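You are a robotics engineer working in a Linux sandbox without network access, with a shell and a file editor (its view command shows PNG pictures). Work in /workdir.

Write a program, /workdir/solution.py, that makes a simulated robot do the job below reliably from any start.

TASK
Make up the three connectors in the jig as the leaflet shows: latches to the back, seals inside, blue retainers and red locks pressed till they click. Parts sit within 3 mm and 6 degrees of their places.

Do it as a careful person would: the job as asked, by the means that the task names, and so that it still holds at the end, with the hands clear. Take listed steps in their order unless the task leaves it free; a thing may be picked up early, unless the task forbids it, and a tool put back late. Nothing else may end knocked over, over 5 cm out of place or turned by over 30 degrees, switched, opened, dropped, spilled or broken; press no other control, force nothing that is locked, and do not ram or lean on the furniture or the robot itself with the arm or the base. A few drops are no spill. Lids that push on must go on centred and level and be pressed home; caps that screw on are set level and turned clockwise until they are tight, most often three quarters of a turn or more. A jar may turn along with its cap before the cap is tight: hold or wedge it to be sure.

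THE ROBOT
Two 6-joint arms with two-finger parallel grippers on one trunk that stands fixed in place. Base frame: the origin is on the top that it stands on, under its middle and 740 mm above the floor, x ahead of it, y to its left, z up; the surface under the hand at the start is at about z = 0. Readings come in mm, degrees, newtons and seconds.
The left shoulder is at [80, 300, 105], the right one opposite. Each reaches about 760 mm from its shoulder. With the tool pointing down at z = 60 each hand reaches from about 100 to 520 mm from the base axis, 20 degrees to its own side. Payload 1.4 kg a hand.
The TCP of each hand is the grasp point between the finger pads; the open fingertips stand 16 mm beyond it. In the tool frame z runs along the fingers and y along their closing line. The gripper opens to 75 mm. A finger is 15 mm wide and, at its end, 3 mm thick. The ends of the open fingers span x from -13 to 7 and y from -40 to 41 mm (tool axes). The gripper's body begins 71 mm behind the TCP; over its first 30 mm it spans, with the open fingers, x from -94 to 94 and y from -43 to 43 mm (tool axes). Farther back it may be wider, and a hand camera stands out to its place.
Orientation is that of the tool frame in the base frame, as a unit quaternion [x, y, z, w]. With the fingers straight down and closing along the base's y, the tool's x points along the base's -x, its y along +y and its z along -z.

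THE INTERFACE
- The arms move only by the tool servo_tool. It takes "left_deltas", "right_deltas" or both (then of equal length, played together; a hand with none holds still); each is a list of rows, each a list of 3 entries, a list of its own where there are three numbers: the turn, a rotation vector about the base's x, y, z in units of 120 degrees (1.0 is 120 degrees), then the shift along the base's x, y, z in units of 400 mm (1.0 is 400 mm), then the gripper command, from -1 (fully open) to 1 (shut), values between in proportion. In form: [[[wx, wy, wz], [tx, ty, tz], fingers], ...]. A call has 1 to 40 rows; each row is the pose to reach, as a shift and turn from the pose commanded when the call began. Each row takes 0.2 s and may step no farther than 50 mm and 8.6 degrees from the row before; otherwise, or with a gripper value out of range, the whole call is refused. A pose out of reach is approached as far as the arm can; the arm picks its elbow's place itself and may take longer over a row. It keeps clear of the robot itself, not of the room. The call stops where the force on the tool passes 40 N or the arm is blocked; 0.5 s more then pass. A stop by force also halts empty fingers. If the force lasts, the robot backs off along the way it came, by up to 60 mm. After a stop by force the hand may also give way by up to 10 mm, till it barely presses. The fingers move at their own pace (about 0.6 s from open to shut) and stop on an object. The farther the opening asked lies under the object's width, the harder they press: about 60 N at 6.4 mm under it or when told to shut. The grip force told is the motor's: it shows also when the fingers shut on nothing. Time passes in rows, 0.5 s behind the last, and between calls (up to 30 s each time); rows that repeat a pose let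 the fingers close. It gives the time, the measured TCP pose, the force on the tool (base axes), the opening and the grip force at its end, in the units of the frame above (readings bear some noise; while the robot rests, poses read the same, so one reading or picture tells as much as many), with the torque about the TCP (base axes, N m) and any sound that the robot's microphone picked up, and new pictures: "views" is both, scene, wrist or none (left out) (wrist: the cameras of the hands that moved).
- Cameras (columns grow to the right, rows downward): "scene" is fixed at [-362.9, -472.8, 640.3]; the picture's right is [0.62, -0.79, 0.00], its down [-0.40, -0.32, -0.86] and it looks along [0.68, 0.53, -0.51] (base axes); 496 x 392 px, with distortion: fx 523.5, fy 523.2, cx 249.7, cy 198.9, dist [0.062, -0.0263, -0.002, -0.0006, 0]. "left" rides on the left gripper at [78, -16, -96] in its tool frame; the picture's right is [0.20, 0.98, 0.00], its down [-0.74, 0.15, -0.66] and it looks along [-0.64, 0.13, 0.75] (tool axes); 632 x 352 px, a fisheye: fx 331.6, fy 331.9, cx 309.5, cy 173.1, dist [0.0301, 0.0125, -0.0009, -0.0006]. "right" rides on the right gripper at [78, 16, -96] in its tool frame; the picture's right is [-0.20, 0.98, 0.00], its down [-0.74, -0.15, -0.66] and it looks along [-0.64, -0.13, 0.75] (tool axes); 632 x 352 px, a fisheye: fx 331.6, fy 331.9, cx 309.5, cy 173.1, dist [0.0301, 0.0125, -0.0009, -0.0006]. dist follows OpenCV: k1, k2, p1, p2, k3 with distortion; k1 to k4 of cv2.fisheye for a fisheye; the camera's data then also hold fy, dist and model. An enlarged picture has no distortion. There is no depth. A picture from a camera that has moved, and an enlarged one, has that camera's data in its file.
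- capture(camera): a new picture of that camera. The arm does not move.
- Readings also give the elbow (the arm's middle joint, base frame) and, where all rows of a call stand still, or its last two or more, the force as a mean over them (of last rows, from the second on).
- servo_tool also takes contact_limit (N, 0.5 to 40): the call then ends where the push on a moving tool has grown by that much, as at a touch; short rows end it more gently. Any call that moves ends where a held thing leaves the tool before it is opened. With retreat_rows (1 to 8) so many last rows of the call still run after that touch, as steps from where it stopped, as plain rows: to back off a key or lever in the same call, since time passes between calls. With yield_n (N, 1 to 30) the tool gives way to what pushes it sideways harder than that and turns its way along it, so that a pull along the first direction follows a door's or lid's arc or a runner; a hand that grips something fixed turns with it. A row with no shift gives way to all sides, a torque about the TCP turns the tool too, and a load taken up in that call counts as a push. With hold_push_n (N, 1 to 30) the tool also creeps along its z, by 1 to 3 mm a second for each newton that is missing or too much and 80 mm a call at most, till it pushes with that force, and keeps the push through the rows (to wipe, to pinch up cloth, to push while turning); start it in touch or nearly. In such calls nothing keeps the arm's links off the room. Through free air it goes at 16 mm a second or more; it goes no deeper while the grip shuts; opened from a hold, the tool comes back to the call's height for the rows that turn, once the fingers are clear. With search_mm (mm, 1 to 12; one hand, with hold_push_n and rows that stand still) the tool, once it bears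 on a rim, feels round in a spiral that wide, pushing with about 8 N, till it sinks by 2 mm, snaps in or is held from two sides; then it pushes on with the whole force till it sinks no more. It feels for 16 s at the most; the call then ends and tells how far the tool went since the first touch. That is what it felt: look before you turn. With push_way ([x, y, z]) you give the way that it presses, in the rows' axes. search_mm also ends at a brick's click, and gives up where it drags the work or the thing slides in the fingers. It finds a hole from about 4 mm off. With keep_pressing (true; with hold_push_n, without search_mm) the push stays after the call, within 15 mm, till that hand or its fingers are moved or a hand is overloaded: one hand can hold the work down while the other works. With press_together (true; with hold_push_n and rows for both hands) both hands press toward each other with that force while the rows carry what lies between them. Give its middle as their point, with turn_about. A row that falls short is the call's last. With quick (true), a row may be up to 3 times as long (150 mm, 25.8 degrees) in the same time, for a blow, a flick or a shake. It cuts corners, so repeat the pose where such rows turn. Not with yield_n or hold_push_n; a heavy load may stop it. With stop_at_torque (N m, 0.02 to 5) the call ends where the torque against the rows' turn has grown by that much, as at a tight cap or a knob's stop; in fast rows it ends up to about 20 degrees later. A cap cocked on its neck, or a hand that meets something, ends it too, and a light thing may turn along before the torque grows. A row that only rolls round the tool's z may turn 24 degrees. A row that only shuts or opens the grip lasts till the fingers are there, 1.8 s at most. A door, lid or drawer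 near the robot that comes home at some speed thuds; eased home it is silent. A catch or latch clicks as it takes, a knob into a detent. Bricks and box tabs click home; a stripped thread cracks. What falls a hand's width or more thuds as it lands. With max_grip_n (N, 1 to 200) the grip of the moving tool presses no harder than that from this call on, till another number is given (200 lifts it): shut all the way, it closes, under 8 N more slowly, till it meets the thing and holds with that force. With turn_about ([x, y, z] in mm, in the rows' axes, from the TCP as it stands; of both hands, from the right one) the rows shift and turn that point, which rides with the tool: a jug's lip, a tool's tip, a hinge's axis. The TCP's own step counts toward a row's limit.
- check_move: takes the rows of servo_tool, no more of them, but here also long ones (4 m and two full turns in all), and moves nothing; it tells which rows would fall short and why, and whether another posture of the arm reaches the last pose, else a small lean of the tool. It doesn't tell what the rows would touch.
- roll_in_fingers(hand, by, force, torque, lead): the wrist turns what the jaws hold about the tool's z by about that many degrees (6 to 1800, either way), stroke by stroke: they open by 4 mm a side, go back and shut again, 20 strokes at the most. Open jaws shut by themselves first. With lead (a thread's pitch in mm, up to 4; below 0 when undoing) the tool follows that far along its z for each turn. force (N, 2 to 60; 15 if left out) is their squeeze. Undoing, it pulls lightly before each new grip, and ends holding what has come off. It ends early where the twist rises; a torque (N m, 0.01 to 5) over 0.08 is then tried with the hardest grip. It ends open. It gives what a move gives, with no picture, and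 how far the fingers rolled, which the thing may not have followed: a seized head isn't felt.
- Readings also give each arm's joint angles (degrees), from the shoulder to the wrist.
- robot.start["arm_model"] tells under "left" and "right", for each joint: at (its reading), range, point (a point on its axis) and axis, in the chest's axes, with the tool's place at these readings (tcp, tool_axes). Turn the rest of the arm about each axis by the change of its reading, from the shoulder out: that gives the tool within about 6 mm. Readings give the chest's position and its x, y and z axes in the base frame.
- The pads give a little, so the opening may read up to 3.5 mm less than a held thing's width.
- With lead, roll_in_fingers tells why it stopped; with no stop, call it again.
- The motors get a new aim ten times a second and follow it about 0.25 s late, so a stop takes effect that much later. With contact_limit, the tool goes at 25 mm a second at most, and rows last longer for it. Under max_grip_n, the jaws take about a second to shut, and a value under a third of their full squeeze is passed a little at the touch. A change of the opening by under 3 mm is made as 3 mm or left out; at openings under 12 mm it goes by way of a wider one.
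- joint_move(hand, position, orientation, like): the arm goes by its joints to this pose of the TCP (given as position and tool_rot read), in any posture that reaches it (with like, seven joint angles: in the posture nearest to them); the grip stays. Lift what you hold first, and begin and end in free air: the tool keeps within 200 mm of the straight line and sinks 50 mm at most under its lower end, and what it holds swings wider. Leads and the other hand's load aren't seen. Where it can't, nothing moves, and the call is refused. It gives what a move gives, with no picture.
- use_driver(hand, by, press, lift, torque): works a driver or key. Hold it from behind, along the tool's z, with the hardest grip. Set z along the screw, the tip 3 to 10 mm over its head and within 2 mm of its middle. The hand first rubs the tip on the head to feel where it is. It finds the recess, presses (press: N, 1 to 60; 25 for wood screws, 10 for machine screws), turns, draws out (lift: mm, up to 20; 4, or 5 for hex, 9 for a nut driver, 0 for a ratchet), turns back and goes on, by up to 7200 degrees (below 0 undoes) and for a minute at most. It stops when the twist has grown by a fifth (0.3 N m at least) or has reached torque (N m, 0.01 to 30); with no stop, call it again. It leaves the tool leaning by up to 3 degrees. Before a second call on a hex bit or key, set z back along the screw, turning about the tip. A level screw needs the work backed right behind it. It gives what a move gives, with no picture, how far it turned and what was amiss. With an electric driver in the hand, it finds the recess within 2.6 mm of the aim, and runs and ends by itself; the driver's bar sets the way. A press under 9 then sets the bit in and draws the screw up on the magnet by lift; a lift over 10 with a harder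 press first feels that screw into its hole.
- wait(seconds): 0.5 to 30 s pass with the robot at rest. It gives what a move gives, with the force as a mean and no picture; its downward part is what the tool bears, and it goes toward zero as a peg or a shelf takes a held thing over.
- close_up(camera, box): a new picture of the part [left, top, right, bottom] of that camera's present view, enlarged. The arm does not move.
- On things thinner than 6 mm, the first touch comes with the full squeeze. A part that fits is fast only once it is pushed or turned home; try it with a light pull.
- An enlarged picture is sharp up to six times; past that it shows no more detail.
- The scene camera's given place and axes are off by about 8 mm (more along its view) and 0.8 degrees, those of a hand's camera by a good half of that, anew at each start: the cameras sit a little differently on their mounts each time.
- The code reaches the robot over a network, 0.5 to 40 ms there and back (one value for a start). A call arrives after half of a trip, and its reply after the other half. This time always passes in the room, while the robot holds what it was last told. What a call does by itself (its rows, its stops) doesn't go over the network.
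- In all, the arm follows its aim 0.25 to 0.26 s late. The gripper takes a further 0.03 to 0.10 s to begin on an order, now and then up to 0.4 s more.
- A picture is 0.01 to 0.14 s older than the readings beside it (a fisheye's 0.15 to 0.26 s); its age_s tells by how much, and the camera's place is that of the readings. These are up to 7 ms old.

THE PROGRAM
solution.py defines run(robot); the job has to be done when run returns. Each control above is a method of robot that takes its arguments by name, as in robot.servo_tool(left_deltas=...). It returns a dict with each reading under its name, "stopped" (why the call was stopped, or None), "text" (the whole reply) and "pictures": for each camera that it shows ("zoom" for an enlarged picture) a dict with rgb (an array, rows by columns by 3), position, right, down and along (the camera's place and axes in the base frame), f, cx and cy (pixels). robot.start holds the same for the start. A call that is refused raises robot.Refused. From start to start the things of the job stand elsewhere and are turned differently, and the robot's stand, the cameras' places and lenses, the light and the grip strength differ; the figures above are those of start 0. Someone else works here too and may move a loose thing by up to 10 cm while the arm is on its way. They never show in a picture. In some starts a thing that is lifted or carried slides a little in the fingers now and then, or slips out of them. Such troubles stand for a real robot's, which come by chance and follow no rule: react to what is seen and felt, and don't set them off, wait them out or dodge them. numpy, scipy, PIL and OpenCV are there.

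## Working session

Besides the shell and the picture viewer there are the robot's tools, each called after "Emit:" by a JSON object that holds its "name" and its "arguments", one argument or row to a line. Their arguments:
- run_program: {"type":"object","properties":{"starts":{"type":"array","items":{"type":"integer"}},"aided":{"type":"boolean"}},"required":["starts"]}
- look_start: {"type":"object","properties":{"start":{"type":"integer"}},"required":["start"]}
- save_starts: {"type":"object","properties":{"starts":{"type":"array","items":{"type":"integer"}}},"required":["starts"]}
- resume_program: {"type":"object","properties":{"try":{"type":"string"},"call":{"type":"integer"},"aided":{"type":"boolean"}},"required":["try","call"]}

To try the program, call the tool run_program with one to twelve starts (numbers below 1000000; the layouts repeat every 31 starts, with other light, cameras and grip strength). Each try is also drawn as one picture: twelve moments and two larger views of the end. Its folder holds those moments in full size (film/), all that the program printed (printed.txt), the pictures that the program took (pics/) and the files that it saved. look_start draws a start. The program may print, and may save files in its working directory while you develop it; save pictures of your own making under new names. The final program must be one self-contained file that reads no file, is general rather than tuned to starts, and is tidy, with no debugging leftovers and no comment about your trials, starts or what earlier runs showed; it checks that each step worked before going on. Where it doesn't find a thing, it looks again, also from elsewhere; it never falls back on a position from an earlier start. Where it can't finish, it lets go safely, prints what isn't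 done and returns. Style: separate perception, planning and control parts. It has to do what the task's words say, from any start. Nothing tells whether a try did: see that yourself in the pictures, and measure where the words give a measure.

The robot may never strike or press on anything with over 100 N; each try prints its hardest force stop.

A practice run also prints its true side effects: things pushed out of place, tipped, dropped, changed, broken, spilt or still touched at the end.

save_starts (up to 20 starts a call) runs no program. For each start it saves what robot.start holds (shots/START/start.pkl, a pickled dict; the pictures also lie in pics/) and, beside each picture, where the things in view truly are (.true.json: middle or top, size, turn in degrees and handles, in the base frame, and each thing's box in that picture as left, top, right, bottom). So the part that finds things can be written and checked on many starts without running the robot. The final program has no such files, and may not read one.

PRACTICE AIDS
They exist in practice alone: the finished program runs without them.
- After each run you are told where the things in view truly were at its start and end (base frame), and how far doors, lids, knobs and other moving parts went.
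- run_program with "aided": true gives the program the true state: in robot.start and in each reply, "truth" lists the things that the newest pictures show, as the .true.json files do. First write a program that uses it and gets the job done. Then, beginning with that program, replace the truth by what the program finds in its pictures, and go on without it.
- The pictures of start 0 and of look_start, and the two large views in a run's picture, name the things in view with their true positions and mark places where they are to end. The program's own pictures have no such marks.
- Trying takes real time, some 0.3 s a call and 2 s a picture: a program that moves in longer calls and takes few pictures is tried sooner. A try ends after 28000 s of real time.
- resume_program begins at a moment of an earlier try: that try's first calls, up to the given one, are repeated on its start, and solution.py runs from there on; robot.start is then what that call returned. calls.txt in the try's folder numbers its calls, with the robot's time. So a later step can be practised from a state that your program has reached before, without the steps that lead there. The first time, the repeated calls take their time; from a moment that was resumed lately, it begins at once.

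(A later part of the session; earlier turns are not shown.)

```bash
cd /workdir/dev && cat p5_plan.py p6_arm.py
```

```text
class ArmModel:
    """An arm as it truly is: its chain, its stand, the offsets of its joint readings and its camera's mount."""

    def __init__(self, start, hand):
        self.chain = Chain(start, hand)
        self.base = self.chain.points[0]
        self.given_mount = inverse(read_tool(start, hand)) @ View(start["pictures"][hand]).frame
        self.mount = self.camera_on_hand = self.given_mount
        self.offsets, self.stand = np.zeros(6), np.eye(4)

    def camera(self, joints):
        return self.stand @ self.chain.forward(joints + self.offsets) @ self.mount

    def hand(self, joints):
        return self.camera(joints) @ inverse(self.camera_on_hand)

    def solve(self, hand, seed=None, margin=4.0):
        """The joint readings that put the fingers at a pose, at least a margin within their limits."""
        tool = inverse(self.stand) @ hand @ self.camera_on_hand @ inverse(self.mount)
        wrist = apply(tool, WRIST) - self.base
        if np.hypot(*wrist[:2]) < 60 or length(wrist) > 610:
            return None
        if seed is None:
            roll = wrap(heading(tool[:3, 1]) - 90 - heading(wrist))
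            seed = np.array([-heading(wrist) * self.chain.mirror, 20, 110, 50, 90, roll * self.chain.mirror])
        joints = self.chain.solve(tool, seed + self.offsets)
        if joints is None:
            return None
        joints = wrap(joints - self.offsets)
        return joints if self.freedom(joints) >= margin else None

    def freedom(self, joints):
        return float(np.minimum(joints - self.chain.limits[:, 0], self.chain.limits[:, 1] - joints).min())

    def balls(self, joints, opening, load=()):
        """Balls (x, y, z, radius) that cover the hand, the points of its load and the links from the elbow on."""
        links = self.stand @ self.chain.links(joints + self.offsets)
        hand = links[-1] @ self.chain.tool @ self.mount @ inverse(self.camera_on_hand)
        points = np.einsum("jab,jb->ja", links[:, :3, :3], self.chain.points) + links[:, :3, 3]
        limb = np.vstack([np.linspace(points[2], points[3], 6), points[4:], apply(hand, WRIST * (1, 1, 0.7))])
        local = np.vstack([hand_balls(round(opening)), *(np.r_[point, 0.0] for point in load)])
        return np.vstack([np.c_[apply(hand, local[:, :3]), local[:, 3]], np.c_[limb, np.full(len(limb), 46.0)]])


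def read_tool(reply, hand):
    return pose(reply[hand + "_position"], Rotation.from_quat(reply[hand + "_tool_rot"]).as_matrix())


def calibrate(model, sightings, jig, fixed):
    """Fit the joint offsets, the mount and the stand to sightings (joints, the jig in the camera's frame).

    Returns the jig's pose, which is fitted too unless it is fixed, and each sighting's misfit in mm.
    """
    def unpack(values):
        model.offsets = values[:6]
        model.mount = nudged(model.camera_on_hand, values[6:9], values[9:12], FINGERTIP)
        model.stand = nudged(np.eye(4), values[12:15], (*values[15:17], 0), model.base)
        return pose((*(jig[:2, 3] + values[17:19]), PLATE_TOP), turn(Z, heading(jig[:3, 0]) + values[19]))

    def misfits(frame):
        return np.array([np.concatenate(difference(model.camera(joints) @ seen, frame)) * (1, 1, 1, 2.5, 2.5, 2.5)
                         for joints, seen in sightings])

    spread = np.r_[1.0, 1.0, 1.0, 3.0, 3.0, 5.0, np.full(3, 1.5), np.full(3, 0.6), 3.0, 3.0, 2.0, 0.6, 0.6,
                   np.array([40, 40, 10]) * (0.005 if fixed else 1)]
    result = least_squares(lambda values: np.r_[misfits(unpack(values)).ravel() / 0.6, values / spread],
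                           np.zeros(20), loss="soft_l1", f_scale=2.0)
    frame = unpack(result.x)
    return jig if fixed else frame, np.linalg.norm(misfits(frame), axis=1)


@lru_cache(maxsize=None)
def hand_balls(opening):
    """Balls on the fingers, the gripper's body and the camera, in the hand's frame."""
    balls = []
    for z in (15, 12, 9, 6, 2, -3, -9, -16, -25, -36, -48, -58):
        far = np.interp(-z, (-15, -2, 36, 54, 62), (-5, -16, -42, -75, -105))
        thick, radius = np.interp(-z, (-15, 11, 62), (2.5, 7.3, 29)), 1.0 + (15 - z) * 0.07
        for x in np.linspace(far + 0.5, 6.5, 2 + int((7 - far) / (3 + 2 * radius))):
            balls += [(x, side * (opening / 2 + y), z, radius) for side in (-1, 1) for y in (1.0, thick - 0.5)]
    balls += [(x, y, -82, 17) for x in range(-90, 1, 18) for y in (-32, -11, 11, 32)]
    balls += [(x, y, -100, 27) for x in (25, 55, 80) for y in (-20, 20)]
    return np.array(balls)


class Obstacles:
    """The table top and a set of boxes."""

    def __init__(self, placed, balls):
        boxes = [(frame @ pose((low + high) / 2), (high - low) / 2) for blocks, frame in placed for low, high in blocks]
        boxes += [(pose(ball[:3]), np.full(3, 0.85 * ball[3])) for ball in balls]
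        self.centres = np.array([frame[:3, 3] for frame, _ in boxes])
        self.rots = np.array([frame[:3, :3] for frame, _ in boxes])
        self.halves = np.array([half for _, half in boxes])

    def distances(self, points, which=slice(None)):
        beyond = np.abs((points[None] - self.centres[which, None]) @ self.rots[which]) - self.halves[which, None]
        return np.linalg.norm(np.maximum(beyond, 0), axis=2) + np.minimum(beyond.max(axis=2), 0)

    def clearance(self, balls, table=True):
        """The smallest gap that the balls leave, up to 30 mm."""
        near = self.distances(balls[::8, :3]).min(axis=1) < 130
        gaps = self.distances(balls[:, :3], near) - balls[:, 3]
        return float(min(gaps.min(initial=30.0), (balls[:, 2] - balls[:, 3]).min() if table else 30.0))


def joint_line(start, goal, step=2.0):
    return list(np.linspace(start, goal, 2 + int(np.abs(goal - start).max() / step)))


def folded(swing):
    """The joints of a posture with the hand high up and near its own base."""
    return np.array([swing, -18.0, 113.0, 83.0, 90.0, 0.0])


def plan_travel(start, goal, clearance, rng, margin=14.0):
    """Postures from start to goal between which the arm stays clear, or None."""
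    margins = [min(margin, clearance(end) - 1.0) for end in (start, goal)]

    def free(a, b):
        for joints in joint_line(a, b, 2.5):
            need = min(margin, *(least + 0.5 * np.abs(joints - end).max() for least, end in zip(margins, (start, goal))))
            if clearance(joints) < need:
                return False
        return True

    def drawn_in(joints, share):
        return joints + share * (folded(joints[0]) - joints) * (1, 1, 1, 1, 1, 0)

    shares = [(0, 0), (0.2, 0.2), (0.5, 0.5), (1, 1)] + [rng.uniform(0, 1, 2) for _ in range(30)]
    for attempt, (first, second) in enumerate(shares):
        vias = [drawn_in(start, first), drawn_in(goal, second)]
        if attempt > 3:
            vias = [via + rng.uniform(-1, 1, 6) * (15, 5, 5, 5, 10, 15) for via in vias]
        route = [start, *vias, goal]
        if all(free(a, b) for a, b in zip(route, route[1:])):
            return route[1:]
    return None


def viewpoints(model, target, distances, clearance, rng, count, margin):
    """Random clear postures from which the camera sees a point beyond the fingertips."""
    postures = []
    for _ in range(60 * count):
        rot = turn(rng.normal(0, 14, 3) * (1, 1, 0), 1.0) @ turn(Z, rng.uniform(0, 360)) @ DOWN
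        sight = model.camera_on_hand[:3, :3] @ unit(np.array([rng.uniform(-0.15, 0.15), -0.27, 1.0]))
        origin = target - rot @ (model.camera_on_hand[:3, 3] + sight * rng.uniform(*distances))
        joints = model.solve(pose(origin, rot))
        if joints is not None and clearance(joints) >= margin:
            postures.append(joints)
            if len(postures) == count:
                break
    return postures


class Scene:
    """What is known of the work place. A part is named by its kind and size."""

    def __init__(self, bases):
        self.fixed = [(ROBOT_STAND, np.eye(4))] + [(ARM_FOOT, pose((*base[:2], 0))) for base in bases]
        self.jig = self.leaflet = None
        self.parts, self.seated, self.spots = {}, set(), []

    def things(self, skip=None):
        fixtures = [(shape, frame) for shape, frame in ((JIG, self.jig), (LEAFLET, self.leaflet)) if frame is not None]
        return fixtures + [(shape_of(part), frame) for part, frame in self.parts.items() if part != skip]

    def obstacles(self, balls, skip=None):
        return Obstacles(self.fixed + [(shape.blocks, frame) for shape, frame in self.things(skip)], balls)

    def receiver(self, part):
        """The shape and pose of what takes a part."""
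        housing = ("housing", part[1])
        return (JIG, self.jig) if part == housing else (shape_of(housing), self.parts[housing])

    def seat(self, part):
        return self.receiver(part)[1] @ seat_in_receiver(part)


class Grasp:
    """The hand's pose in a part's frame, the width between the fingers there, and what speaks against it."""

    def __init__(self, rot, on_part, on_hand, width, cost):
        self.frame = pose(on_part - rot @ on_hand, rot)
        self.width, self.opening, self.cost = width, width + 14, cost


def grasps(part, frame, to_insert):
    """The ways to take a part that lies at a pose, either to insert it or only to move it."""
    kind, shape = part[0], shape_of(part)
    wide = shape.high[0] - shape.low[0]
    front = turn(Z, 90) @ DOWN
    if kind == "lock":
        flat = turn(X, -90 * np.sign(frame[2, 1]))
        facing = flat @ turn(Z, 0 if frame[2, 1] < 0 else 180) @ turn(Z, 180) @ front
        head = np.array([0, 0, TONGUE + 7.55])
        if to_insert:
            return [Grasp(facing @ turn(Y, -tilt), head, (-3.0, 0, 12.7), wide, 28 - tilt) for tilt in (28, 20)]
        return [Grasp(facing @ turn(Z, yaw), head, (1.0, 0, 12.8), wide, 0) for yaw in (0, 180)]
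    tips = {"housing": 22.0, "seal": 5.2 if to_insert else 3.0, "retainer": PLUG + 1.5}[kind]
    ways = [Grasp(turn(Z, yaw) @ front, tips * Z, (0.5, 0, 16), wide, 0) for yaw in (0, 180)]
    if kind == "housing" or not to_insert:
        deep = shape.high[1] - shape.low[1]
        ways += [Grasp(turn(Z, yaw) @ front, (0, shape.middle[1], tips), (0.5, 0, 16), deep, 10) for yaw in (90, 270)]
    return ways


def twins(part):
    """The turns of a part that make no difference to it."""
    return [np.eye(4)] if part[0] == "housing" else [np.eye(4), pose(rot=turn(Z, 180))]


def discomfort(model, hand, opening, obstacles, lift=LIFT):
    """How awkward it is to come straight down to a pose of the hand; infinite where that can't be done."""
    joints, cost = None, 0.0
    for height, least in ((0, 0.0), (lift / 3, 0.5), (lift, 3.0)):
        joints = model.solve(nudged(hand, height * Z), joints, margin=2.5)
        if joints is None:
            return np.inf
        gap = obstacles.clearance(model.balls(joints, opening), table=height > 0)
        if gap < least:
            return np.inf
        cost = max(cost, 4 * max(0, 3 - gap) + 1.5 * max(0, 12 - model.freedom(joints)))
    return cost + 0.1 * max(0, length(hand[:2, 3] - model.base[:2]) - 330)


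def plan_fetch(scene, part, models, obstacles, shunned):
    """Choose the arm and the grasp for a part, and where to set it down first if it can't go straight in.

    models and obstacles are by arm; shunned counts the failures so far by (arm, index of the grasp).
    """
    frame, seat, shape = scene.parts[part], scene.seat(part), shape_of(part)

    def at(name, place, grasp):
        return discomfort(models[name], place @ grasp.frame, grasp.opening, obstacles[name])

    @lru_cache(maxsize=None)
    def at_seat(name, index):
        grasp = grasps(part, frame, True)[index]
        upright = Grasp(turn(Z, 90) @ DOWN, shape.high * Z, (0, 0, 5), grasp.width, 0) if part[0] == "lock" else grasp
        return min(at(name, nudged(seat, 8 * Z) @ twin, upright) for twin in twins(part))

    def ways_in(place):
        return [(at_seat(name, index) + grasp.cost + at(name, place, grasp), name, index, grasp)
                for name in models for index, grasp in enumerate(grasps(part, place, True))
                if np.isfinite(at_seat(name, index))]

    plans = [(cost + 25 * shunned[name, index], name, index, grasp, None) for cost, name, index, grasp in ways_in(frame)]
    lifts = [(at(name, frame, grasp) + grasp.cost + 25 * shunned[name, -1 - index], name, -1 - index, grasp)
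             for name in models for index, grasp in enumerate(grasps(part, frame, False))]
    lifts = [lift for lift in lifts if np.isfinite(lift[0])]
    usual = turn(X, 90 * np.sign(frame[2, 1]) if part[0] == "lock" else 0)

    def detour(spot):
        return 30 + 0.03 * (length(spot - frame[:3, 3]) + length(spot - seat[:3, 3]))

    anywhere = next(iter(obstacles.values()))
    for spot in sorted(scene.spots, key=detour) if lifts else ():
        if min((plan[0] for plan in plans), default=np.inf) < detour(spot) + min(lift[0] for lift in lifts) + 4:
            break
        if anywhere.distances(spot[None] + 10 * Z).min() < 50:
            continue
        for yaw in range(0, 360, 30):
            place = resting(shape, turn(Z, yaw) @ usual, spot)
            onward = min((way[0] for way in ways_in(place)), default=np.inf)
            if onward < 25:
                plans += [(cost + at(name, place, grasp) + 2 * onward + detour(spot), name, index, grasp, place)
                          for cost, name, index, grasp in lifts]
    plans = [plan for plan in plans if np.isfinite(plan[0])]
    return min(plans, key=lambda plan: plan[0])[1:] if plans else None


# ========================================================================================= control

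class Trouble(Exception):
    """A step did not go as planned."""


class Arm:
    """Moves one arm along paths of joint readings, and takes its camera's pictures."""
    STIFFNESS = np.array([80.0, 80.0, 80.0, 10.0, 10.0, 10.0])      # N m per radian
    LAG = np.array([0.25, 0.48, 0.40, 0.42, 0.47, 0.44])            # how far friction holds a joint back
    EASE = (0.3, 0.55, 0.75, 0.88, 0.95, 1.0)

    def __init__(self, robot, name):
        self.robot, self.name = robot, name
        self.model = ArmModel(robot.start, name)
        self.chain = self.model.chain
        self.lens = View(robot.start["pictures"][name])
        self.read(robot.start)
        self.aim, self.lead, self.synced = self.joints, np.zeros(6), False
        self.grip, self.gains, self.calibrated = -1.0, 1.0, False

    def read(self, reply):
        self.reply, self.opening = reply, reply[self.name + "_width"]
        angles = np.array(reply[self.name + "_joint angles"])[Chain.JOINTS]
        finer = self.chain.solve(read_tool(reply, self.name), angles)
        self.joints = angles if finer is None else finer

    @property
    def hand(self):
        return self.model.hand(self.joints)

    def sync(self):
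        """Make the commanded pose a known one. The hand has to be in free air."""
        tool = self.chain.forward(self.joints)
        quaternion = Rotation.from_matrix(tool[:3, :3]).as_quat()
        try:
            reply = self.robot.joint_move(hand=self.name, position=tool[:3, 3].tolist(), orientation=quaternion.tolist(),
                                          like=np.insert(self.joints, 2, 0.0).tolist())
        except self.robot.Refused:
            return
        self.aim, self.synced = self.joints, True
        self.read(reply)

    def play(self, aims, hold=1, **options):
        """Command the joints through the aims, one row to each."""
        aims = list(aims) + [aims[-1]] * hold
        for first in range(0, len(aims), 40):
            origin = self.chain.forward(self.aim)
            steps = [difference(self.chain.forward(aim), origin) for aim in aims[first:first + 40]]
            rows = [[(spin / 120).tolist(), (shift / 400).tolist(), self.grip] for shift, spin in steps]
            self.read(self.robot.servo_tool(**{self.name + "_deltas": rows}, **options))
            self.aim = aims[first + len(rows) - 1]
            if self.reply["stopped"]:
                self.aim, self.synced = self.joints, False
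                raise Trouble(f"the {self.name} arm was stopped: {self.reply['stopped']}")

    def follow(self, path, pace=1.0, **options):
        """Move through postures, with each joint's aim ahead of it by its lag."""
        aims, last = [self.aim], self.joints
        for joints in path:
            self.lead = np.where(np.abs(joints - last) > 0.12, self.LAG * np.sign(joints - last), self.lead)
            aims += self.rows_between(aims[-1], joints + self.lead, pace)
            last = joints
        self.play(aims[1:], **options)

    def rows_between(self, start, goal, pace):
        tools = [self.chain.forward(joints) for joints in np.linspace(start, goal, 5)]
        size = max(max(length(shift) / 36, length(spin) / 7) for shift, spin in map(difference, tools[1:], tools))
        return list(np.linspace(start, goal, 2 + int(4 * size / pace))[1:])

    def reach(self, hand, seed=None):
        joints = self.model.solve(hand, self.joints if seed is None else seed, margin=0.5)
        if joints is None:
            raise Trouble(f"a pose is out of the {self.name} arm's reach")
        return joints

    def slide(self, hand, step=8.0, **options):
        """Move the fingers along a straight line."""
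        start = self.hand
        shift, spin = difference(hand, start)
        path = [self.joints]
        for share in np.linspace(0, 1, 2 + int(max(length(shift), 2 * length(spin)) / step))[1:]:
            path.append(self.reach(nudged(start, share * shift, share * spin), path[-1]))
        self.follow(path[1:], **options)

    def settle(self, hand, point, tolerance=0.6, way=-Z, tries=4):
        """Ease the hand down to a pose, till a point of it lies within the tolerance, sideways.

        Friction leaves a joint at a known lag only after a fair move, so each joint takes a run-up.
        """
        goal = self.reach(hand)
        travel = goal - self.reach(nudged(hand, -12 * way), goal)
        signs = np.where(np.abs(travel) > 0.3, np.sign(travel), (1, 1, 1, 1, 1, 1))
        if abs(travel[4]) <= 0.3:
            swing = self.chain.jacobian(goal)[1][:3]
            signs[4] = -signs[0] * np.sign(swing[:, 0] @ swing[:, 4])
        travel = signs * np.maximum(np.abs(travel), 1.8)
        self.lead = self.LAG * signs
        for _ in range(tries):
            run_up = self.rows_between(self.aim, goal - travel, 0.6) + [goal - travel]
            self.play(run_up + [goal + self.lead - (1 - share) * travel for share in self.EASE])
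            miss = apply(hand, point) - apply(self.hand, point)
            if length(np.cross(miss, way)) < tolerance and abs(miss @ way) < 1.2:
                break
            self.lead = self.lead + 0.6 * (goal - self.joints)

    def push(self, hand, point, force):
        """Aim at a pose and so far beyond it that a point of the hand presses straight down with a force."""
        joints = self.reach(hand)
        tool, jacobian = self.chain.jacobian(joints)
        lever = hand[:3, :3] @ point
        torques = np.degrees(jacobian[:3].T @ (-force * Z)) / 1000 + jacobian[3:].T @ np.cross(lever / 1000, -force * Z)
        self.play(self.rows_between(self.aim, joints + self.lead + np.degrees(torques / self.STIFFNESS), 0.12), hold=2)

    def set_fingers(self, opening, squeeze=200):
        self.grip = float(np.clip(1 - opening / 37.5, -1, 1))
        self.play([self.aim], hold=7 if squeeze < 200 else 4, max_grip_n=squeeze)

    def view_of(self, picture):
        view = View(picture, gains=self.gains)
        finer = self.chain.solve(view.frame @ inverse(self.model.given_mount), self.joints)
        view.joints = self.joints = self.joints if finer is None else finer
        view.frame = self.model.camera(self.joints)
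        view.blockers = [(fingers_shape(self.opening), self.hand, 0.8)]
        return view

    def look(self):
        return self.view_of(self.robot.capture(camera=self.name)["pictures"][self.name])

    def zoom(self, point, radius):
        """An enlarged picture of what lies within a radius of a point."""
        lens = self.lens
        lens.frame = self.model.camera(self.joints)
        half = float(np.clip(radius * lens.scale(point), 30, lens.size.min() / 2 - 1))
        middle = np.clip(lens.project(point)[0], half, lens.size - half - 0.5)
        reply = self.robot.close_up(camera=self.name, box=np.r_[middle - half, middle + half].tolist())
        return self.view_of(reply["pictures"]["zoom"])
```

```bash
cd /workdir/dev && cat p7_bench.py p8_job.py t7.py lib.py tools.py t3.py e2.py
```

```text
class Bench:
    """The two arms at the work place: safe travel, calibration and the search for the parts."""

    def __init__(self, robot):
        self.arms = {name: Arm(robot, name) for name in ("left", "right")}
        self.scene = Scene([arm.model.base for arm in self.arms.values()])
        self.rng = np.random.default_rng(0)
        self.views = []

    def other(self, arm):
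        return next(other for other in self.arms.values() if other is not arm)

    def obstacles(self, arm, skip=None):
        other = self.other(arm)
        return self.scene.obstacles(other.model.balls(other.joints, 75)[-9:], skip)

    def clearance(self, arm, skip=None, load=(), floor=0.0):
        """A function of the joints: the gap to the obstacles, and to a level that the hand is to stay over."""
        obstacles = self.obstacles(arm, skip)

        def gap(joints):
            balls = arm.model.balls(joints, arm.opening, load)
            return min(obstacles.clearance(balls), (balls[:, 2] - balls[:, 3]).min() - floor)
        return gap

    def travel(self, arm, joints, skip=None, load=(), floor=32.0):
        if not arm.synced and not len(load):
            arm.sync()
        route = plan_travel(arm.joints, joints, self.clearance(arm, skip, load, floor), self.rng)
        if route is None:
            raise Trouble(f"no free way for the {arm.name} arm")
        arm.follow(route, pace=0.7 if len(load) else 1.0)

    def park(self, arm):
        if np.abs(arm.joints - folded(-35)).max() > 4:
            self.travel(arm, folded(-35))

    def see(self, view, skip=None):
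        """Let a view know the things that may hide others in it."""
        view.blockers += [(shape, frame, 0.4) for shape, frame in self.scene.things(skip) if shape is not LEAFLET]
        return view

    def prepare(self):
        """Fold the arms, learn where the fingers are in their cameras, then find the jig and the leaflet."""
        for arm in self.arms.values():
            arm.sync()
            arm.follow([folded(arm.joints[0])])
            self.find_fingers(arm)
        for arm in self.arms.values():
            views = self.swing(arm, range(100, -81, -30), folded)
            jig = max(map(find_jig, views), key=lambda fit: fit.score * min(fit.support, 90))
            if jig.score > 0.75:
                self.scene.jig = pose((*jig.frame[:2, 3], PLATE_TOP), turn(Z, heading(jig.frame[:3, 0])))
                self.scene.leaflet = find_leaflet(views, self.scene.jig).frame
                self.calibrate(arm)
                for view in views:
                    view.frame = arm.model.camera(view.joints)
                    view.blockers = [(view.blockers[0][0], arm.model.hand(view.joints), 0.8)]
                self.scene.leaflet = find_leaflet(views, self.scene.jig).frame
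                self.scene.spots = bare_spots(views, self.scene.jig)
                return
            arm.follow([folded(-35)])
        raise Trouble("the jig was not found")

    def find_fingers(self, arm):
        for swing in (-35, -15, -55, 10):
            arm.follow([folded(swing)])
            view = arm.zoom(apply(arm.hand, FINGERTIP), 56)
            view.frame, view.blockers = arm.model.given_mount, []
            fingers = find_fingers(view, arm.opening)
            if fingers.score > 0.85:
                arm.model.mount = arm.model.camera_on_hand = inverse(fingers.frame) @ view.frame
                arm.gains = colour_gains(view, fingers)
                return
        raise Trouble(f"the {arm.name} camera does not show the fingers")

    def swing(self, arm, swings, posture):
        views = []
        for swing in swings:
            arm.follow([posture(swing)])
            views.append(arm.look())
        return views

    def calibrate(self, arm):
        """Look at the jig from postures that differ widely, and fit the arm's model to what is seen."""
        scene, first = self.scene, not self.other(arm).calibrated
        self.park(self.other(arm))
        farthest = max(300, length(scene.jig[:2, 3] - arm.model.base[:2]) - 150)
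        postures = viewpoints(arm.model, scene.jig[:3, 3], (200, farthest), self.clearance(arm, floor=55), self.rng, 40, 28)
        visited, sightings = [folded(0) + 300], []
        while postures and len(sightings) < 9 and len(visited) < 18:
            postures.sort(key=lambda joints: min(length((joints - old) * (1, 1, 1, 1, 1, 0.5)) for old in visited))
            visited.append(postures.pop())
            self.travel(arm, visited[-1], floor=55)
            fit = find_jig(arm.look()) if len(sightings) < 3 else Fit(JIG, scene.jig, 1.0)
            if fit.score > 0.6:
                view = arm.zoom(apply(fit.frame, JIG.middle), 135)
                fit = track(view, JIG, fit.frame, 10, (10, 3), depths=(-6, 0, 6))
                if fit.score > 0.85:
                    sightings.append((view.joints, inverse(view.frame) @ fit.frame))
                    scene.jig, misfits = calibrate(arm.model, sightings, scene.jig, not first)
        if len(sightings) < 4 or np.median(misfits) > 3:
            raise Trouble(f"the {arm.name} arm could not be calibrated")
        arm.calibrated = True

    def inspect(self, arm, kinds, leaning, rejected):
        """Look for patches of the parts' colours in the camera's view, and enlarge those that are new."""
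        scene, wide = self.scene, arm.look()
        wide.blockers += [(shape, frame, 0) for shape, frame in scene.things()]
        hidden = wide.covered(3)
        hidden[int(0.84 * wide.size[1]):] = True
        for kind in kinds:
            shape = SHAPES[kind][0]
            for place in blobs(wide, shape.colour, 20 if kind == "housing" else 7, (60, 4000), hidden):
                sizes = [size for size in range(3) if (kind, size) not in scene.seated]
                if (length(place - wide.eye) > 620 or not wide.holds(wide.project(place)[0], 8)
                        or sum(length(place - old) < 20 for old in rejected) >= 2
                        or all((kind, size) in scene.parts for size in sizes)):
                    continue
                fit = identify(self.see(arm.zoom(place, 48)), kind, place, 22, sizes, leaning)
                part = (kind, SHAPES[kind].index(fit.shape))
                if convincing(fit) and part not in scene.parts:
                    scene.parts[part] = fit.frame
                else:
                    rejected.append(place)

    def survey(self, wanted):
        """Search with one arm and then the other, from more and more postures, till the parts are found."""
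        def missing():
            return sorted({part[0] for part in wanted if part not in self.scene.parts})

        def near(swing):
            return np.array([swing, -29.0, 123.0, 84.0, 90.0, 0.0])

        def far(swing):
            return np.array([swing, -12.0, 88.0, 84.0, 90.0, 0.0])

        first, second = sorted(self.arms.values(), key=lambda arm: not arm.calibrated)
        for leaning, arm, posture in ((False, first, near), (False, first, far), (True, first, near), (True, first, far),
                                      (False, second, near), (True, second, far)):
            rejected = []
            for swing in range(-90, 111, 25) if posture is near else range(100, -81, -25):
                if not missing():
                    return
                self.enlist(arm)
                if self.clearance(arm)(posture(swing)) > 15:
                    self.travel(arm, posture(swing))
                    self.inspect(arm, missing(), leaning, rejected)

    def enlist(self, arm):
        """Get an arm ready for work, with the other one out of its way."""
        self.park(self.other(arm))
        if not arm.calibrated:
            self.calibrate(arm)


class Job:
    """The steps that bring each part from the table to its seat."""
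    SQUEEZE = {"housing": 35, "seal": 14, "retainer": 40, "lock": 14}

    def __init__(self, bench):
        self.bench, self.scene = bench, bench.scene

    def locate(self, arm, part, radius):
        """Find a loose part again, close to where it was last seen."""
        shape, frame = shape_of(part), self.scene.parts[part]
        view = self.bench.see(arm.zoom(apply(frame, shape.middle), 28 + radius), part)
        fit = track(view, shape, frame, radius, ((8, 8, 2), (1.5, 1.5, 8)), depths=(-3, 0, 3), yaws=(-6, 0, 6))
        if not convincing(fit):
            del self.scene.parts[part]
            raise Trouble(f"the {name_of(part)} is no longer where it was")
        self.scene.parts[part] = fit.frame
        return fit.frame

    def in_hand(self, arm, part, guess, view=None):
        """The pose of a held part in the hand's frame."""
        shape = shape_of(part)
        view = view or arm.zoom(apply(arm.hand @ guess, shape.middle), 34)
        frame, blockers = view.frame, view.blockers
        view.frame, view.blockers = arm.model.camera_on_hand, [(fingers_shape(arm.opening), np.eye(4), 0.8)]
        fit = track(view, shape, guess, 6, ((2, 0.7, 2), (1.5, 6, 1.5)))
        if not convincing(fit):
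            fit = best([fit] + [track(view, shape, nudged(guess, spin=angle * Y, about=PINCH), 10, ((6, 2, 6), (4, 12, 4)), (-4, 0, 4))
                                for angle in range(-60, 61, 12)])[0]
        view.frame, view.blockers = frame, blockers
        if not convincing(fit):
            raise Trouble(f"the {name_of(part)} is not seen in the fingers")
        return fit.frame

    def pick(self, arm, part, grasp):
        """Take a part from the table and lift it. Returns its pose in the hand."""
        scene, shape = self.scene, shape_of(part)
        hover = arm.model.solve(nudged(scene.parts[part] @ grasp.frame, LIFT * Z), margin=1)
        if hover is None:
            raise Trouble(f"the {name_of(part)} is out of reach")
        arm.set_fingers(grasp.opening)
        self.bench.travel(arm, hover)
        frame = self.locate(arm, part, 14)
        for _ in range(3):
            goal = frame @ grasp.frame
            rise = apply(frame, shape.points)[:, 2].max() - apply(goal, FINGERTIP * Z)[2] + 6
            arm.settle(nudged(goal, rise * Z), PINCH, 1.0)
            arm.slide(goal, 30, pace=0.12)
            frame = self.locate(arm, part, 6)
            miss = apply(inverse(arm.hand) @ frame @ grasp.frame, PINCH) - PINCH
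            if (np.abs(miss) < (1.5, 3.0, 1.0)).all():
                break
            arm.slide(nudged(arm.hand, (rise + 8) * Z), 30, pace=0.3)
        else:
            raise Trouble(f"the fingers would not settle round the {name_of(part)}")
        held = nudged(inverse(grasp.frame), -miss * (-1, 0, -1))
        arm.set_fingers(0, self.SQUEEZE[part[0]])
        if not -5 < arm.opening - grasp.width < 2.5:
            raise Trouble(f"the fingers did not close on the {name_of(part)}")
        arm.slide(nudged(arm.hand, LIFT * Z), pace=0.3)
        return self.in_hand(arm, part, held)

    def carry(self, arm, part, held, places, height):
        """Carry a part to a height over the first of the places that the arm reaches well. Returns that place."""
        obstacles = self.bench.obstacles(arm, part)
        costs = [discomfort(arm.model, nudged(place @ inverse(held), 10 * Z), arm.opening, obstacles, height - 10) for place in places]
        if not np.isfinite(min(costs)):
            raise Trouble(f"the {name_of(part)} can't be brought there as it is held")
        place = places[int(np.argmin(costs))]
        joints = arm.model.solve(nudged(place @ inverse(held), height * Z), margin=1)
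        self.bench.travel(arm, joints, part, apply(held, shape_of(part).points), floor=20)
        return place

    def let_go(self, arm, part, width):
        arm.set_fingers(width + 10)
        arm.slide(nudged(arm.hand, 35 * Z), pace=0.3)

    def set_down(self, arm, part, held, place):
        self.carry(arm, part, held, [place], LIFT)
        held = self.in_hand(arm, part, held)
        goal = place @ inverse(held)
        arm.slide(nudged(goal, -0.7 * Z), pace=0.2)
        self.scene.parts[part] = resting(shape_of(part), place[:3, :3], apply(arm.hand @ held, shape_of(part).middle))
        self.let_go(arm, part, arm.opening + 2)

    def sight_seat(self, arm, part, held):
        """Measure a held part and its seat in one picture. Returns both."""
        shape, frame = self.scene.receiver(part)
        middle = (apply(arm.hand @ held, shape_of(part).middle) + self.scene.seat(part)[:3, 3]) / 2
        view = arm.zoom(middle, 45)
        held = self.in_hand(arm, part, held, view)
        view.blockers += [(shape_of(part), arm.hand @ held, 0.6)]
        view.blockers += [(other, place, 0.4) for other, place in self.scene.things(part) if other not in (shape, LEAFLET)]
        fit = track(view, shape, frame, 5, (1.5, 0.4 if shape is JIG else 1.0))
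        if fit.score < 0.6:
            raise Trouble(f"the seat of the {name_of(part)} is not seen")
        return held, fit.frame @ seat_in_receiver(part)

    def enter(self, arm, part, held):
        """Line a held part up over its seat and lower it as far as the fingers allow."""
        depth = {"housing": NEST_RIM - 0.5, "seal": HOUSING_RIM - HOUSING_FLOOR, "retainer": PLUG, "lock": TONGUE}[part[0]]
        places = [nudged(self.scene.seat(part), depth * Z) @ twin for twin in twins(part)]
        place = self.carry(arm, part, held, places, 24)
        twin = next(twin for twin, other in zip(twins(part), places) if other is place)
        held, seat = self.sight_seat(arm, part, held)
        for _ in range(4):
            arm.settle(nudged(seat @ twin @ inverse(held), (depth + 3.5) * Z), held[:3, 3], 0.5)
            held, seat = self.sight_seat(arm, part, held)
            shift, spin = difference(seat @ twin, arm.hand @ held)
            if length(shift[:2]) < 0.7 and length(spin) < 2.0:
                break
        return held, seat @ twin, depth

    def turn_lock(self, arm, part, held):
        """Swing a lock between the fingers, against the back of its latch, till it points along them."""
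        housing = self.scene.receiver(part)[1]
        axes = turn(Z, heading(housing[:3, 0]))
        corner = apply(housing, (0, LATCH_Y + 7, HOUSING_RIM))
        for _ in range(4):
            angle = np.degrees(np.arctan2(-held[0, 2], -held[2, 2]))
            if angle < 12:
                return held
            tilt = float(np.clip(angle - 37, 0, 25))
            pivot = apply(held, (0, 0, TONGUE + 7.55))
            reach = TONGUE + 7.55

            def stage(lean, tilt, back):
                rot = axes @ turn(X, tilt) @ turn(Z, 90) @ DOWN
                centre = corner + axes @ (0, back + 1.75 + reach * np.sin(np.radians(lean)), reach * np.cos(np.radians(lean)) - 5)
                return pose(centre - rot @ pivot, rot)

            first = stage(angle - tilt, tilt, 3)
            self.carry(arm, part, held, [first @ held], 24)
            arm.settle(nudged(first, 6 * Z), pivot, 1.2)
            arm.slide(first, pace=0.12)
            stages = [stage(lean, tilt, -1) for lean in np.linspace(angle - tilt, 0, 5)]
            stages += [stage(0, less, -1) for less in np.arange(tilt - 5, -1, -5)]
            arm.follow([arm.reach(hand) for hand in stages], pace=0.2)
            arm.slide(stage(0, 0, 5), pace=0.2)
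            arm.slide(nudged(arm.hand, 22 * Z), pace=0.3)
            held = self.in_hand(arm, part, nudged(held, spin=-angle * Y, about=pivot))
        raise Trouble(f"the {name_of(part)} would not swing in the fingers")
from lib import *
from collections import Counter
# grasp sanity + planner
for s in (90,-90):
    fr=resting(SHAPES['lock'][0],turn(Z,20)@turn(X,s),np.array([300,100,0.]))
    for g in grasps(('lock',0),fr,True)[:1]+grasps(('lock',0),fr,False)[:1]:
        H=fr@g.frame; print(s,'tongue',-fr[:3,2],'hand x',H[:3,0],'z',H[:3,2],'corners',apply(H,[[7,0,16],[-4,0,16],[-6.3,0,14]])[:,2], (inverse(g.frame))[:3,2])
from tools import *
import os
PARTS=[l.strip() for l in open('/workdir/dev/order.txt') if l.strip()]
for f in PARTS: exec(compile(open('/workdir/dev/%s.py'%f).read(),f,'exec'))
import json,cv2,numpy as np,pickle,sys,glob,time
sys.path.insert(0,'/workdir/dev')
from mont import mont
np.set_printoptions(precision=2, suppress=True, linewidth=200)
def loadpic(f):
    if not f.endswith('.png'): f=glob.glob(f+'*.png')[0]
    d=json.load(open(f[:-4]+'.json')); d['rgb']=cv2.imread(f)[:,:,::-1].copy(); return d
def overlay(view,items,Outline,txt='',up=1):
    im=view.rgb[:,:,::-1].astype(np.uint8).copy()
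    if up!=1: im=cv2.resize(im,None,fx=up,fy=up,interpolation=cv2.INTER_CUBIC)
    for shape,frame in items:
        o=Outline(view,shape,frame,6.0/up)
        for p,r in zip(o.pixels,o.rim):
            cv2.circle(im,tuple(np.round(((p+.5)*up-.5)*8).astype(int)),7,(255,0,255) if r else (0,255,255),-1,cv2.LINE_AA,3)
    cv2.putText(im,txt,(3,15),0,0.5,(0,255,255),1)
    return im
from lib import *
def models(rec):
    out={}
    for h in ('left','right'):
        m=ArmModel(rec['start'],h); m.offsets,m.mount,m.camera_on_hand=rec[h]; out[h]=m
    return out
def mkview(m,q,p):
    v=View(p,m.camera(q)); v.blockers=[(fingers_shape(75),m.hand(q),.8)]; return v
if __name__=='__main__':
  ims=[]
  for f in sys.argv[1:]:
    rec=pickle.load(open(f+'/rec.pkl','rb')); M=models(rec); J=rec['jig']
    xs,ys=np.meshgrid(np.arange(-300,300,.65),np.arange(260,-80,-.65)); P=apply(J,np.c_[xs.ravel(),ys.ravel(),np.full(xs.size,-10)]); st=[]
    for h,q,p in rec['survey']+[c[:3] for c in rec['cal']]:
        v=mkview(M[h],q,p); u=v.project(P); im=sample(v.rgb,u.reshape(xs.shape+(2,))); m=sample(1-silhouette(v,*v.blockers[0][:2]).astype(np.float32),u.reshape(xs.shape+(2,)))
        im[(m<1)|~v.holds(u).reshape(xs.shape)|(u[:,1]>290).reshape(xs.shape)]=np.nan; st.append(im.astype(np.float16))
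    im=np.nan_to_num(np.nanmedian(np.array(st,np.float32),0))[:,:,::-1].astype(np.uint8).copy()
    for x in range(-300,300,20):
        for y in range(-80,260,20): cv2.circle(im,(int((x+300)/.65),int((260-y)/.65)),1,(0,0,255) if x%100==0 and y%100==0 else (0,255,255),-1)
    ims.append(im); t=rec['truth']['leaflet']; print(apply(inverse(J),t['centre']),t['yaw']-heading(J[:3,0]))
  print(M['right'].chain.axes,M['right'].chain.limits.T)
  mont(ims,'tmp/a.png',2,1900)

import pickle,time
np.set_printoptions(precision=2, suppress=True, linewidth=200)
def run(robot):
    arms=[Arm(robot,h) for h in ('left','right')]; rng=np.random.default_rng(0); rec=dict(start=robot.start,survey=[],cal=[],zooms=[]); truth={}
    cap=robot.capture; 
    for a in arms:
        a.sync(); a.follow([folded(-a.joints[0])])
        v=a.zoom(apply(a.hand,FINGERTIP),56); v.frame=a.model.given_mount; v.blockers=[]
        f=find_fingers(v,a.opening); a.model.mount=a.model.camera_on_hand=inverse(f.frame)@a.model.given_mount
        print(a.name,'fingers',f.score,apply(f.frame,FINGERTIP)-FINGERTIP)
    jigs=[]
    for a,sg in zip(arms,(1,-1)):
        for az in ((-110,-80,-50,-20,10,40,70,100) if sg>0 else (-20,-50,-80,-110)):
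            a.follow([folded(sg*az)]); r=robot.capture(camera=a.name); v=a.view_of(r['pictures'][a.name]); rec['survey'].append((a.name,v.joints,r['pictures'][a.name]))
            for t in r.get('truth',[]): truth[t['name']]=t
            t=time.time(); f=find_jig(v); print(a.name,az,'%.2f %.0f'%(f.score,f.support),f.frame[:3,3],heading(f.frame[:3,0]),'%.1fs'%(time.time()-t)); jigs.append(f)
        a.follow([folded(sg*50)])
    jig=max(jigs,key=lambda f:f.score*min(f.support,40)).frame; jig=pose((*jig[:2,3],PLATE_TOP),turn(Z,heading(jig[:3,0])))
    for a,sg in zip(arms,(1,-1)):
        other=arms[1] if sg>0 else arms[0]
        obs=Obstacles([([(np.array([-280,170,0.]),np.array([280,400,270.]))],jig),([(np.array([-900,-900,0.]),np.array([900,900,60.])),(np.array([-150,-40,0.]),np.array([40,40,600.]))],np.eye(4))]+[([(np.array([-50,-50,-64.]),np.array([50,50,100.]))],pose(b.model.base)) for b in arms],other.model.balls(other.joints,75))
        cl=lambda q: obs.clearance(a.model.balls(q,75))
        t=time.time(); far=max(300,length(jig[:2,3]-a.model.base[:2])-170)
        qs=viewpoints(a.model,jig[:3,3],(200,far),cl,rng,40,25); print(len(qs),'%.1fs'%(time.time()-t))
        chosen=[qs[0]]
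        while len(chosen)<min(len(qs),10): chosen.append(max(qs,key=lambda q:min(length((q-c)*(1,1,1,1,1,.5)) for c in chosen)))
        S=[]
        for q in chosen:
            route=plan_travel(a.joints,q,cl,rng)
            if route is None: print('no route'); continue
            a.follow(route); r=robot.capture(camera=a.name); v=a.view_of(r['pictures'][a.name])
            for t in r.get('truth',[]): truth[t['name']]=t
            f=find_jig(v) if len(S)<2 else track(v,JIG,jig,15,(10,3),(-8,0,8),(-2,0,2))
            if f.score<.6: print('bad',f.score); continue
            z=a.zoom(apply(f.frame,(5,0,5)),135); g=refine([z],JIG,f.frame,(8,4,3,3),(10,3))
            S.append((v.joints,inverse(z.frame)@g.frame)); rec['cal'].append((a.name,v.joints,r['pictures'][a.name],S[-1][1],inverse(v.frame)@f.frame,g.score))
            jig,mis=calibrate(a.model,S,jig,sg<0); print(q,'%.2f %.2f'%(f.score,g.score),difference(f.frame,g.frame)[0],mis[-1].round(2),jig[:2,3])
        print(a.name,'off',a.model.offsets,difference(a.model.mount,a.model.camera_on_hand),mis,jig[:2,3],heading(jig[:3,0]))
        a.follow(plan_travel(a.joints,folded(sg*50),cl,rng)); rec[a.name]=(a.model.offsets,a.model.mount,a.model.camera_on_hand)
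    a=arms[0]
    for n,t in truth.items():
        if n.split()[0] in SIZES:
            P=np.array(t['centre']); az=float(np.clip(heading(P-a.model.base)+rng.uniform(-12,12),-110,110)); t['az']=az
    for n,t in sorted([i for i in truth.items() if 'az' in i[1]],key=lambda i:i[1]['az']):
        a.follow([folded(t['az'])]); P=np.array(t['centre']); lens=a.lens; lens.frame=a.model.camera(a.joints)
        if not lens.holds(lens.project(P))[0]: print('outside',n,P); continue
        half=float(np.clip(42*lens.scale(P),30,170)); mid=np.clip(lens.project(P)[0],half,lens.size-half-.5)
        r=robot.close_up(camera='left',box=np.r_[mid-half,mid+half].tolist()); v=a.view_of(r['pictures']['zoom']); rec['zooms'].append((n,v.joints,r['pictures']['zoom'],[x for x in r['truth'] if x['name']==n]))
    rec['truth']=truth; rec['jig']=jig
    pickle.dump(rec,open('rec.pkl','wb')); print('\n'*30)
```

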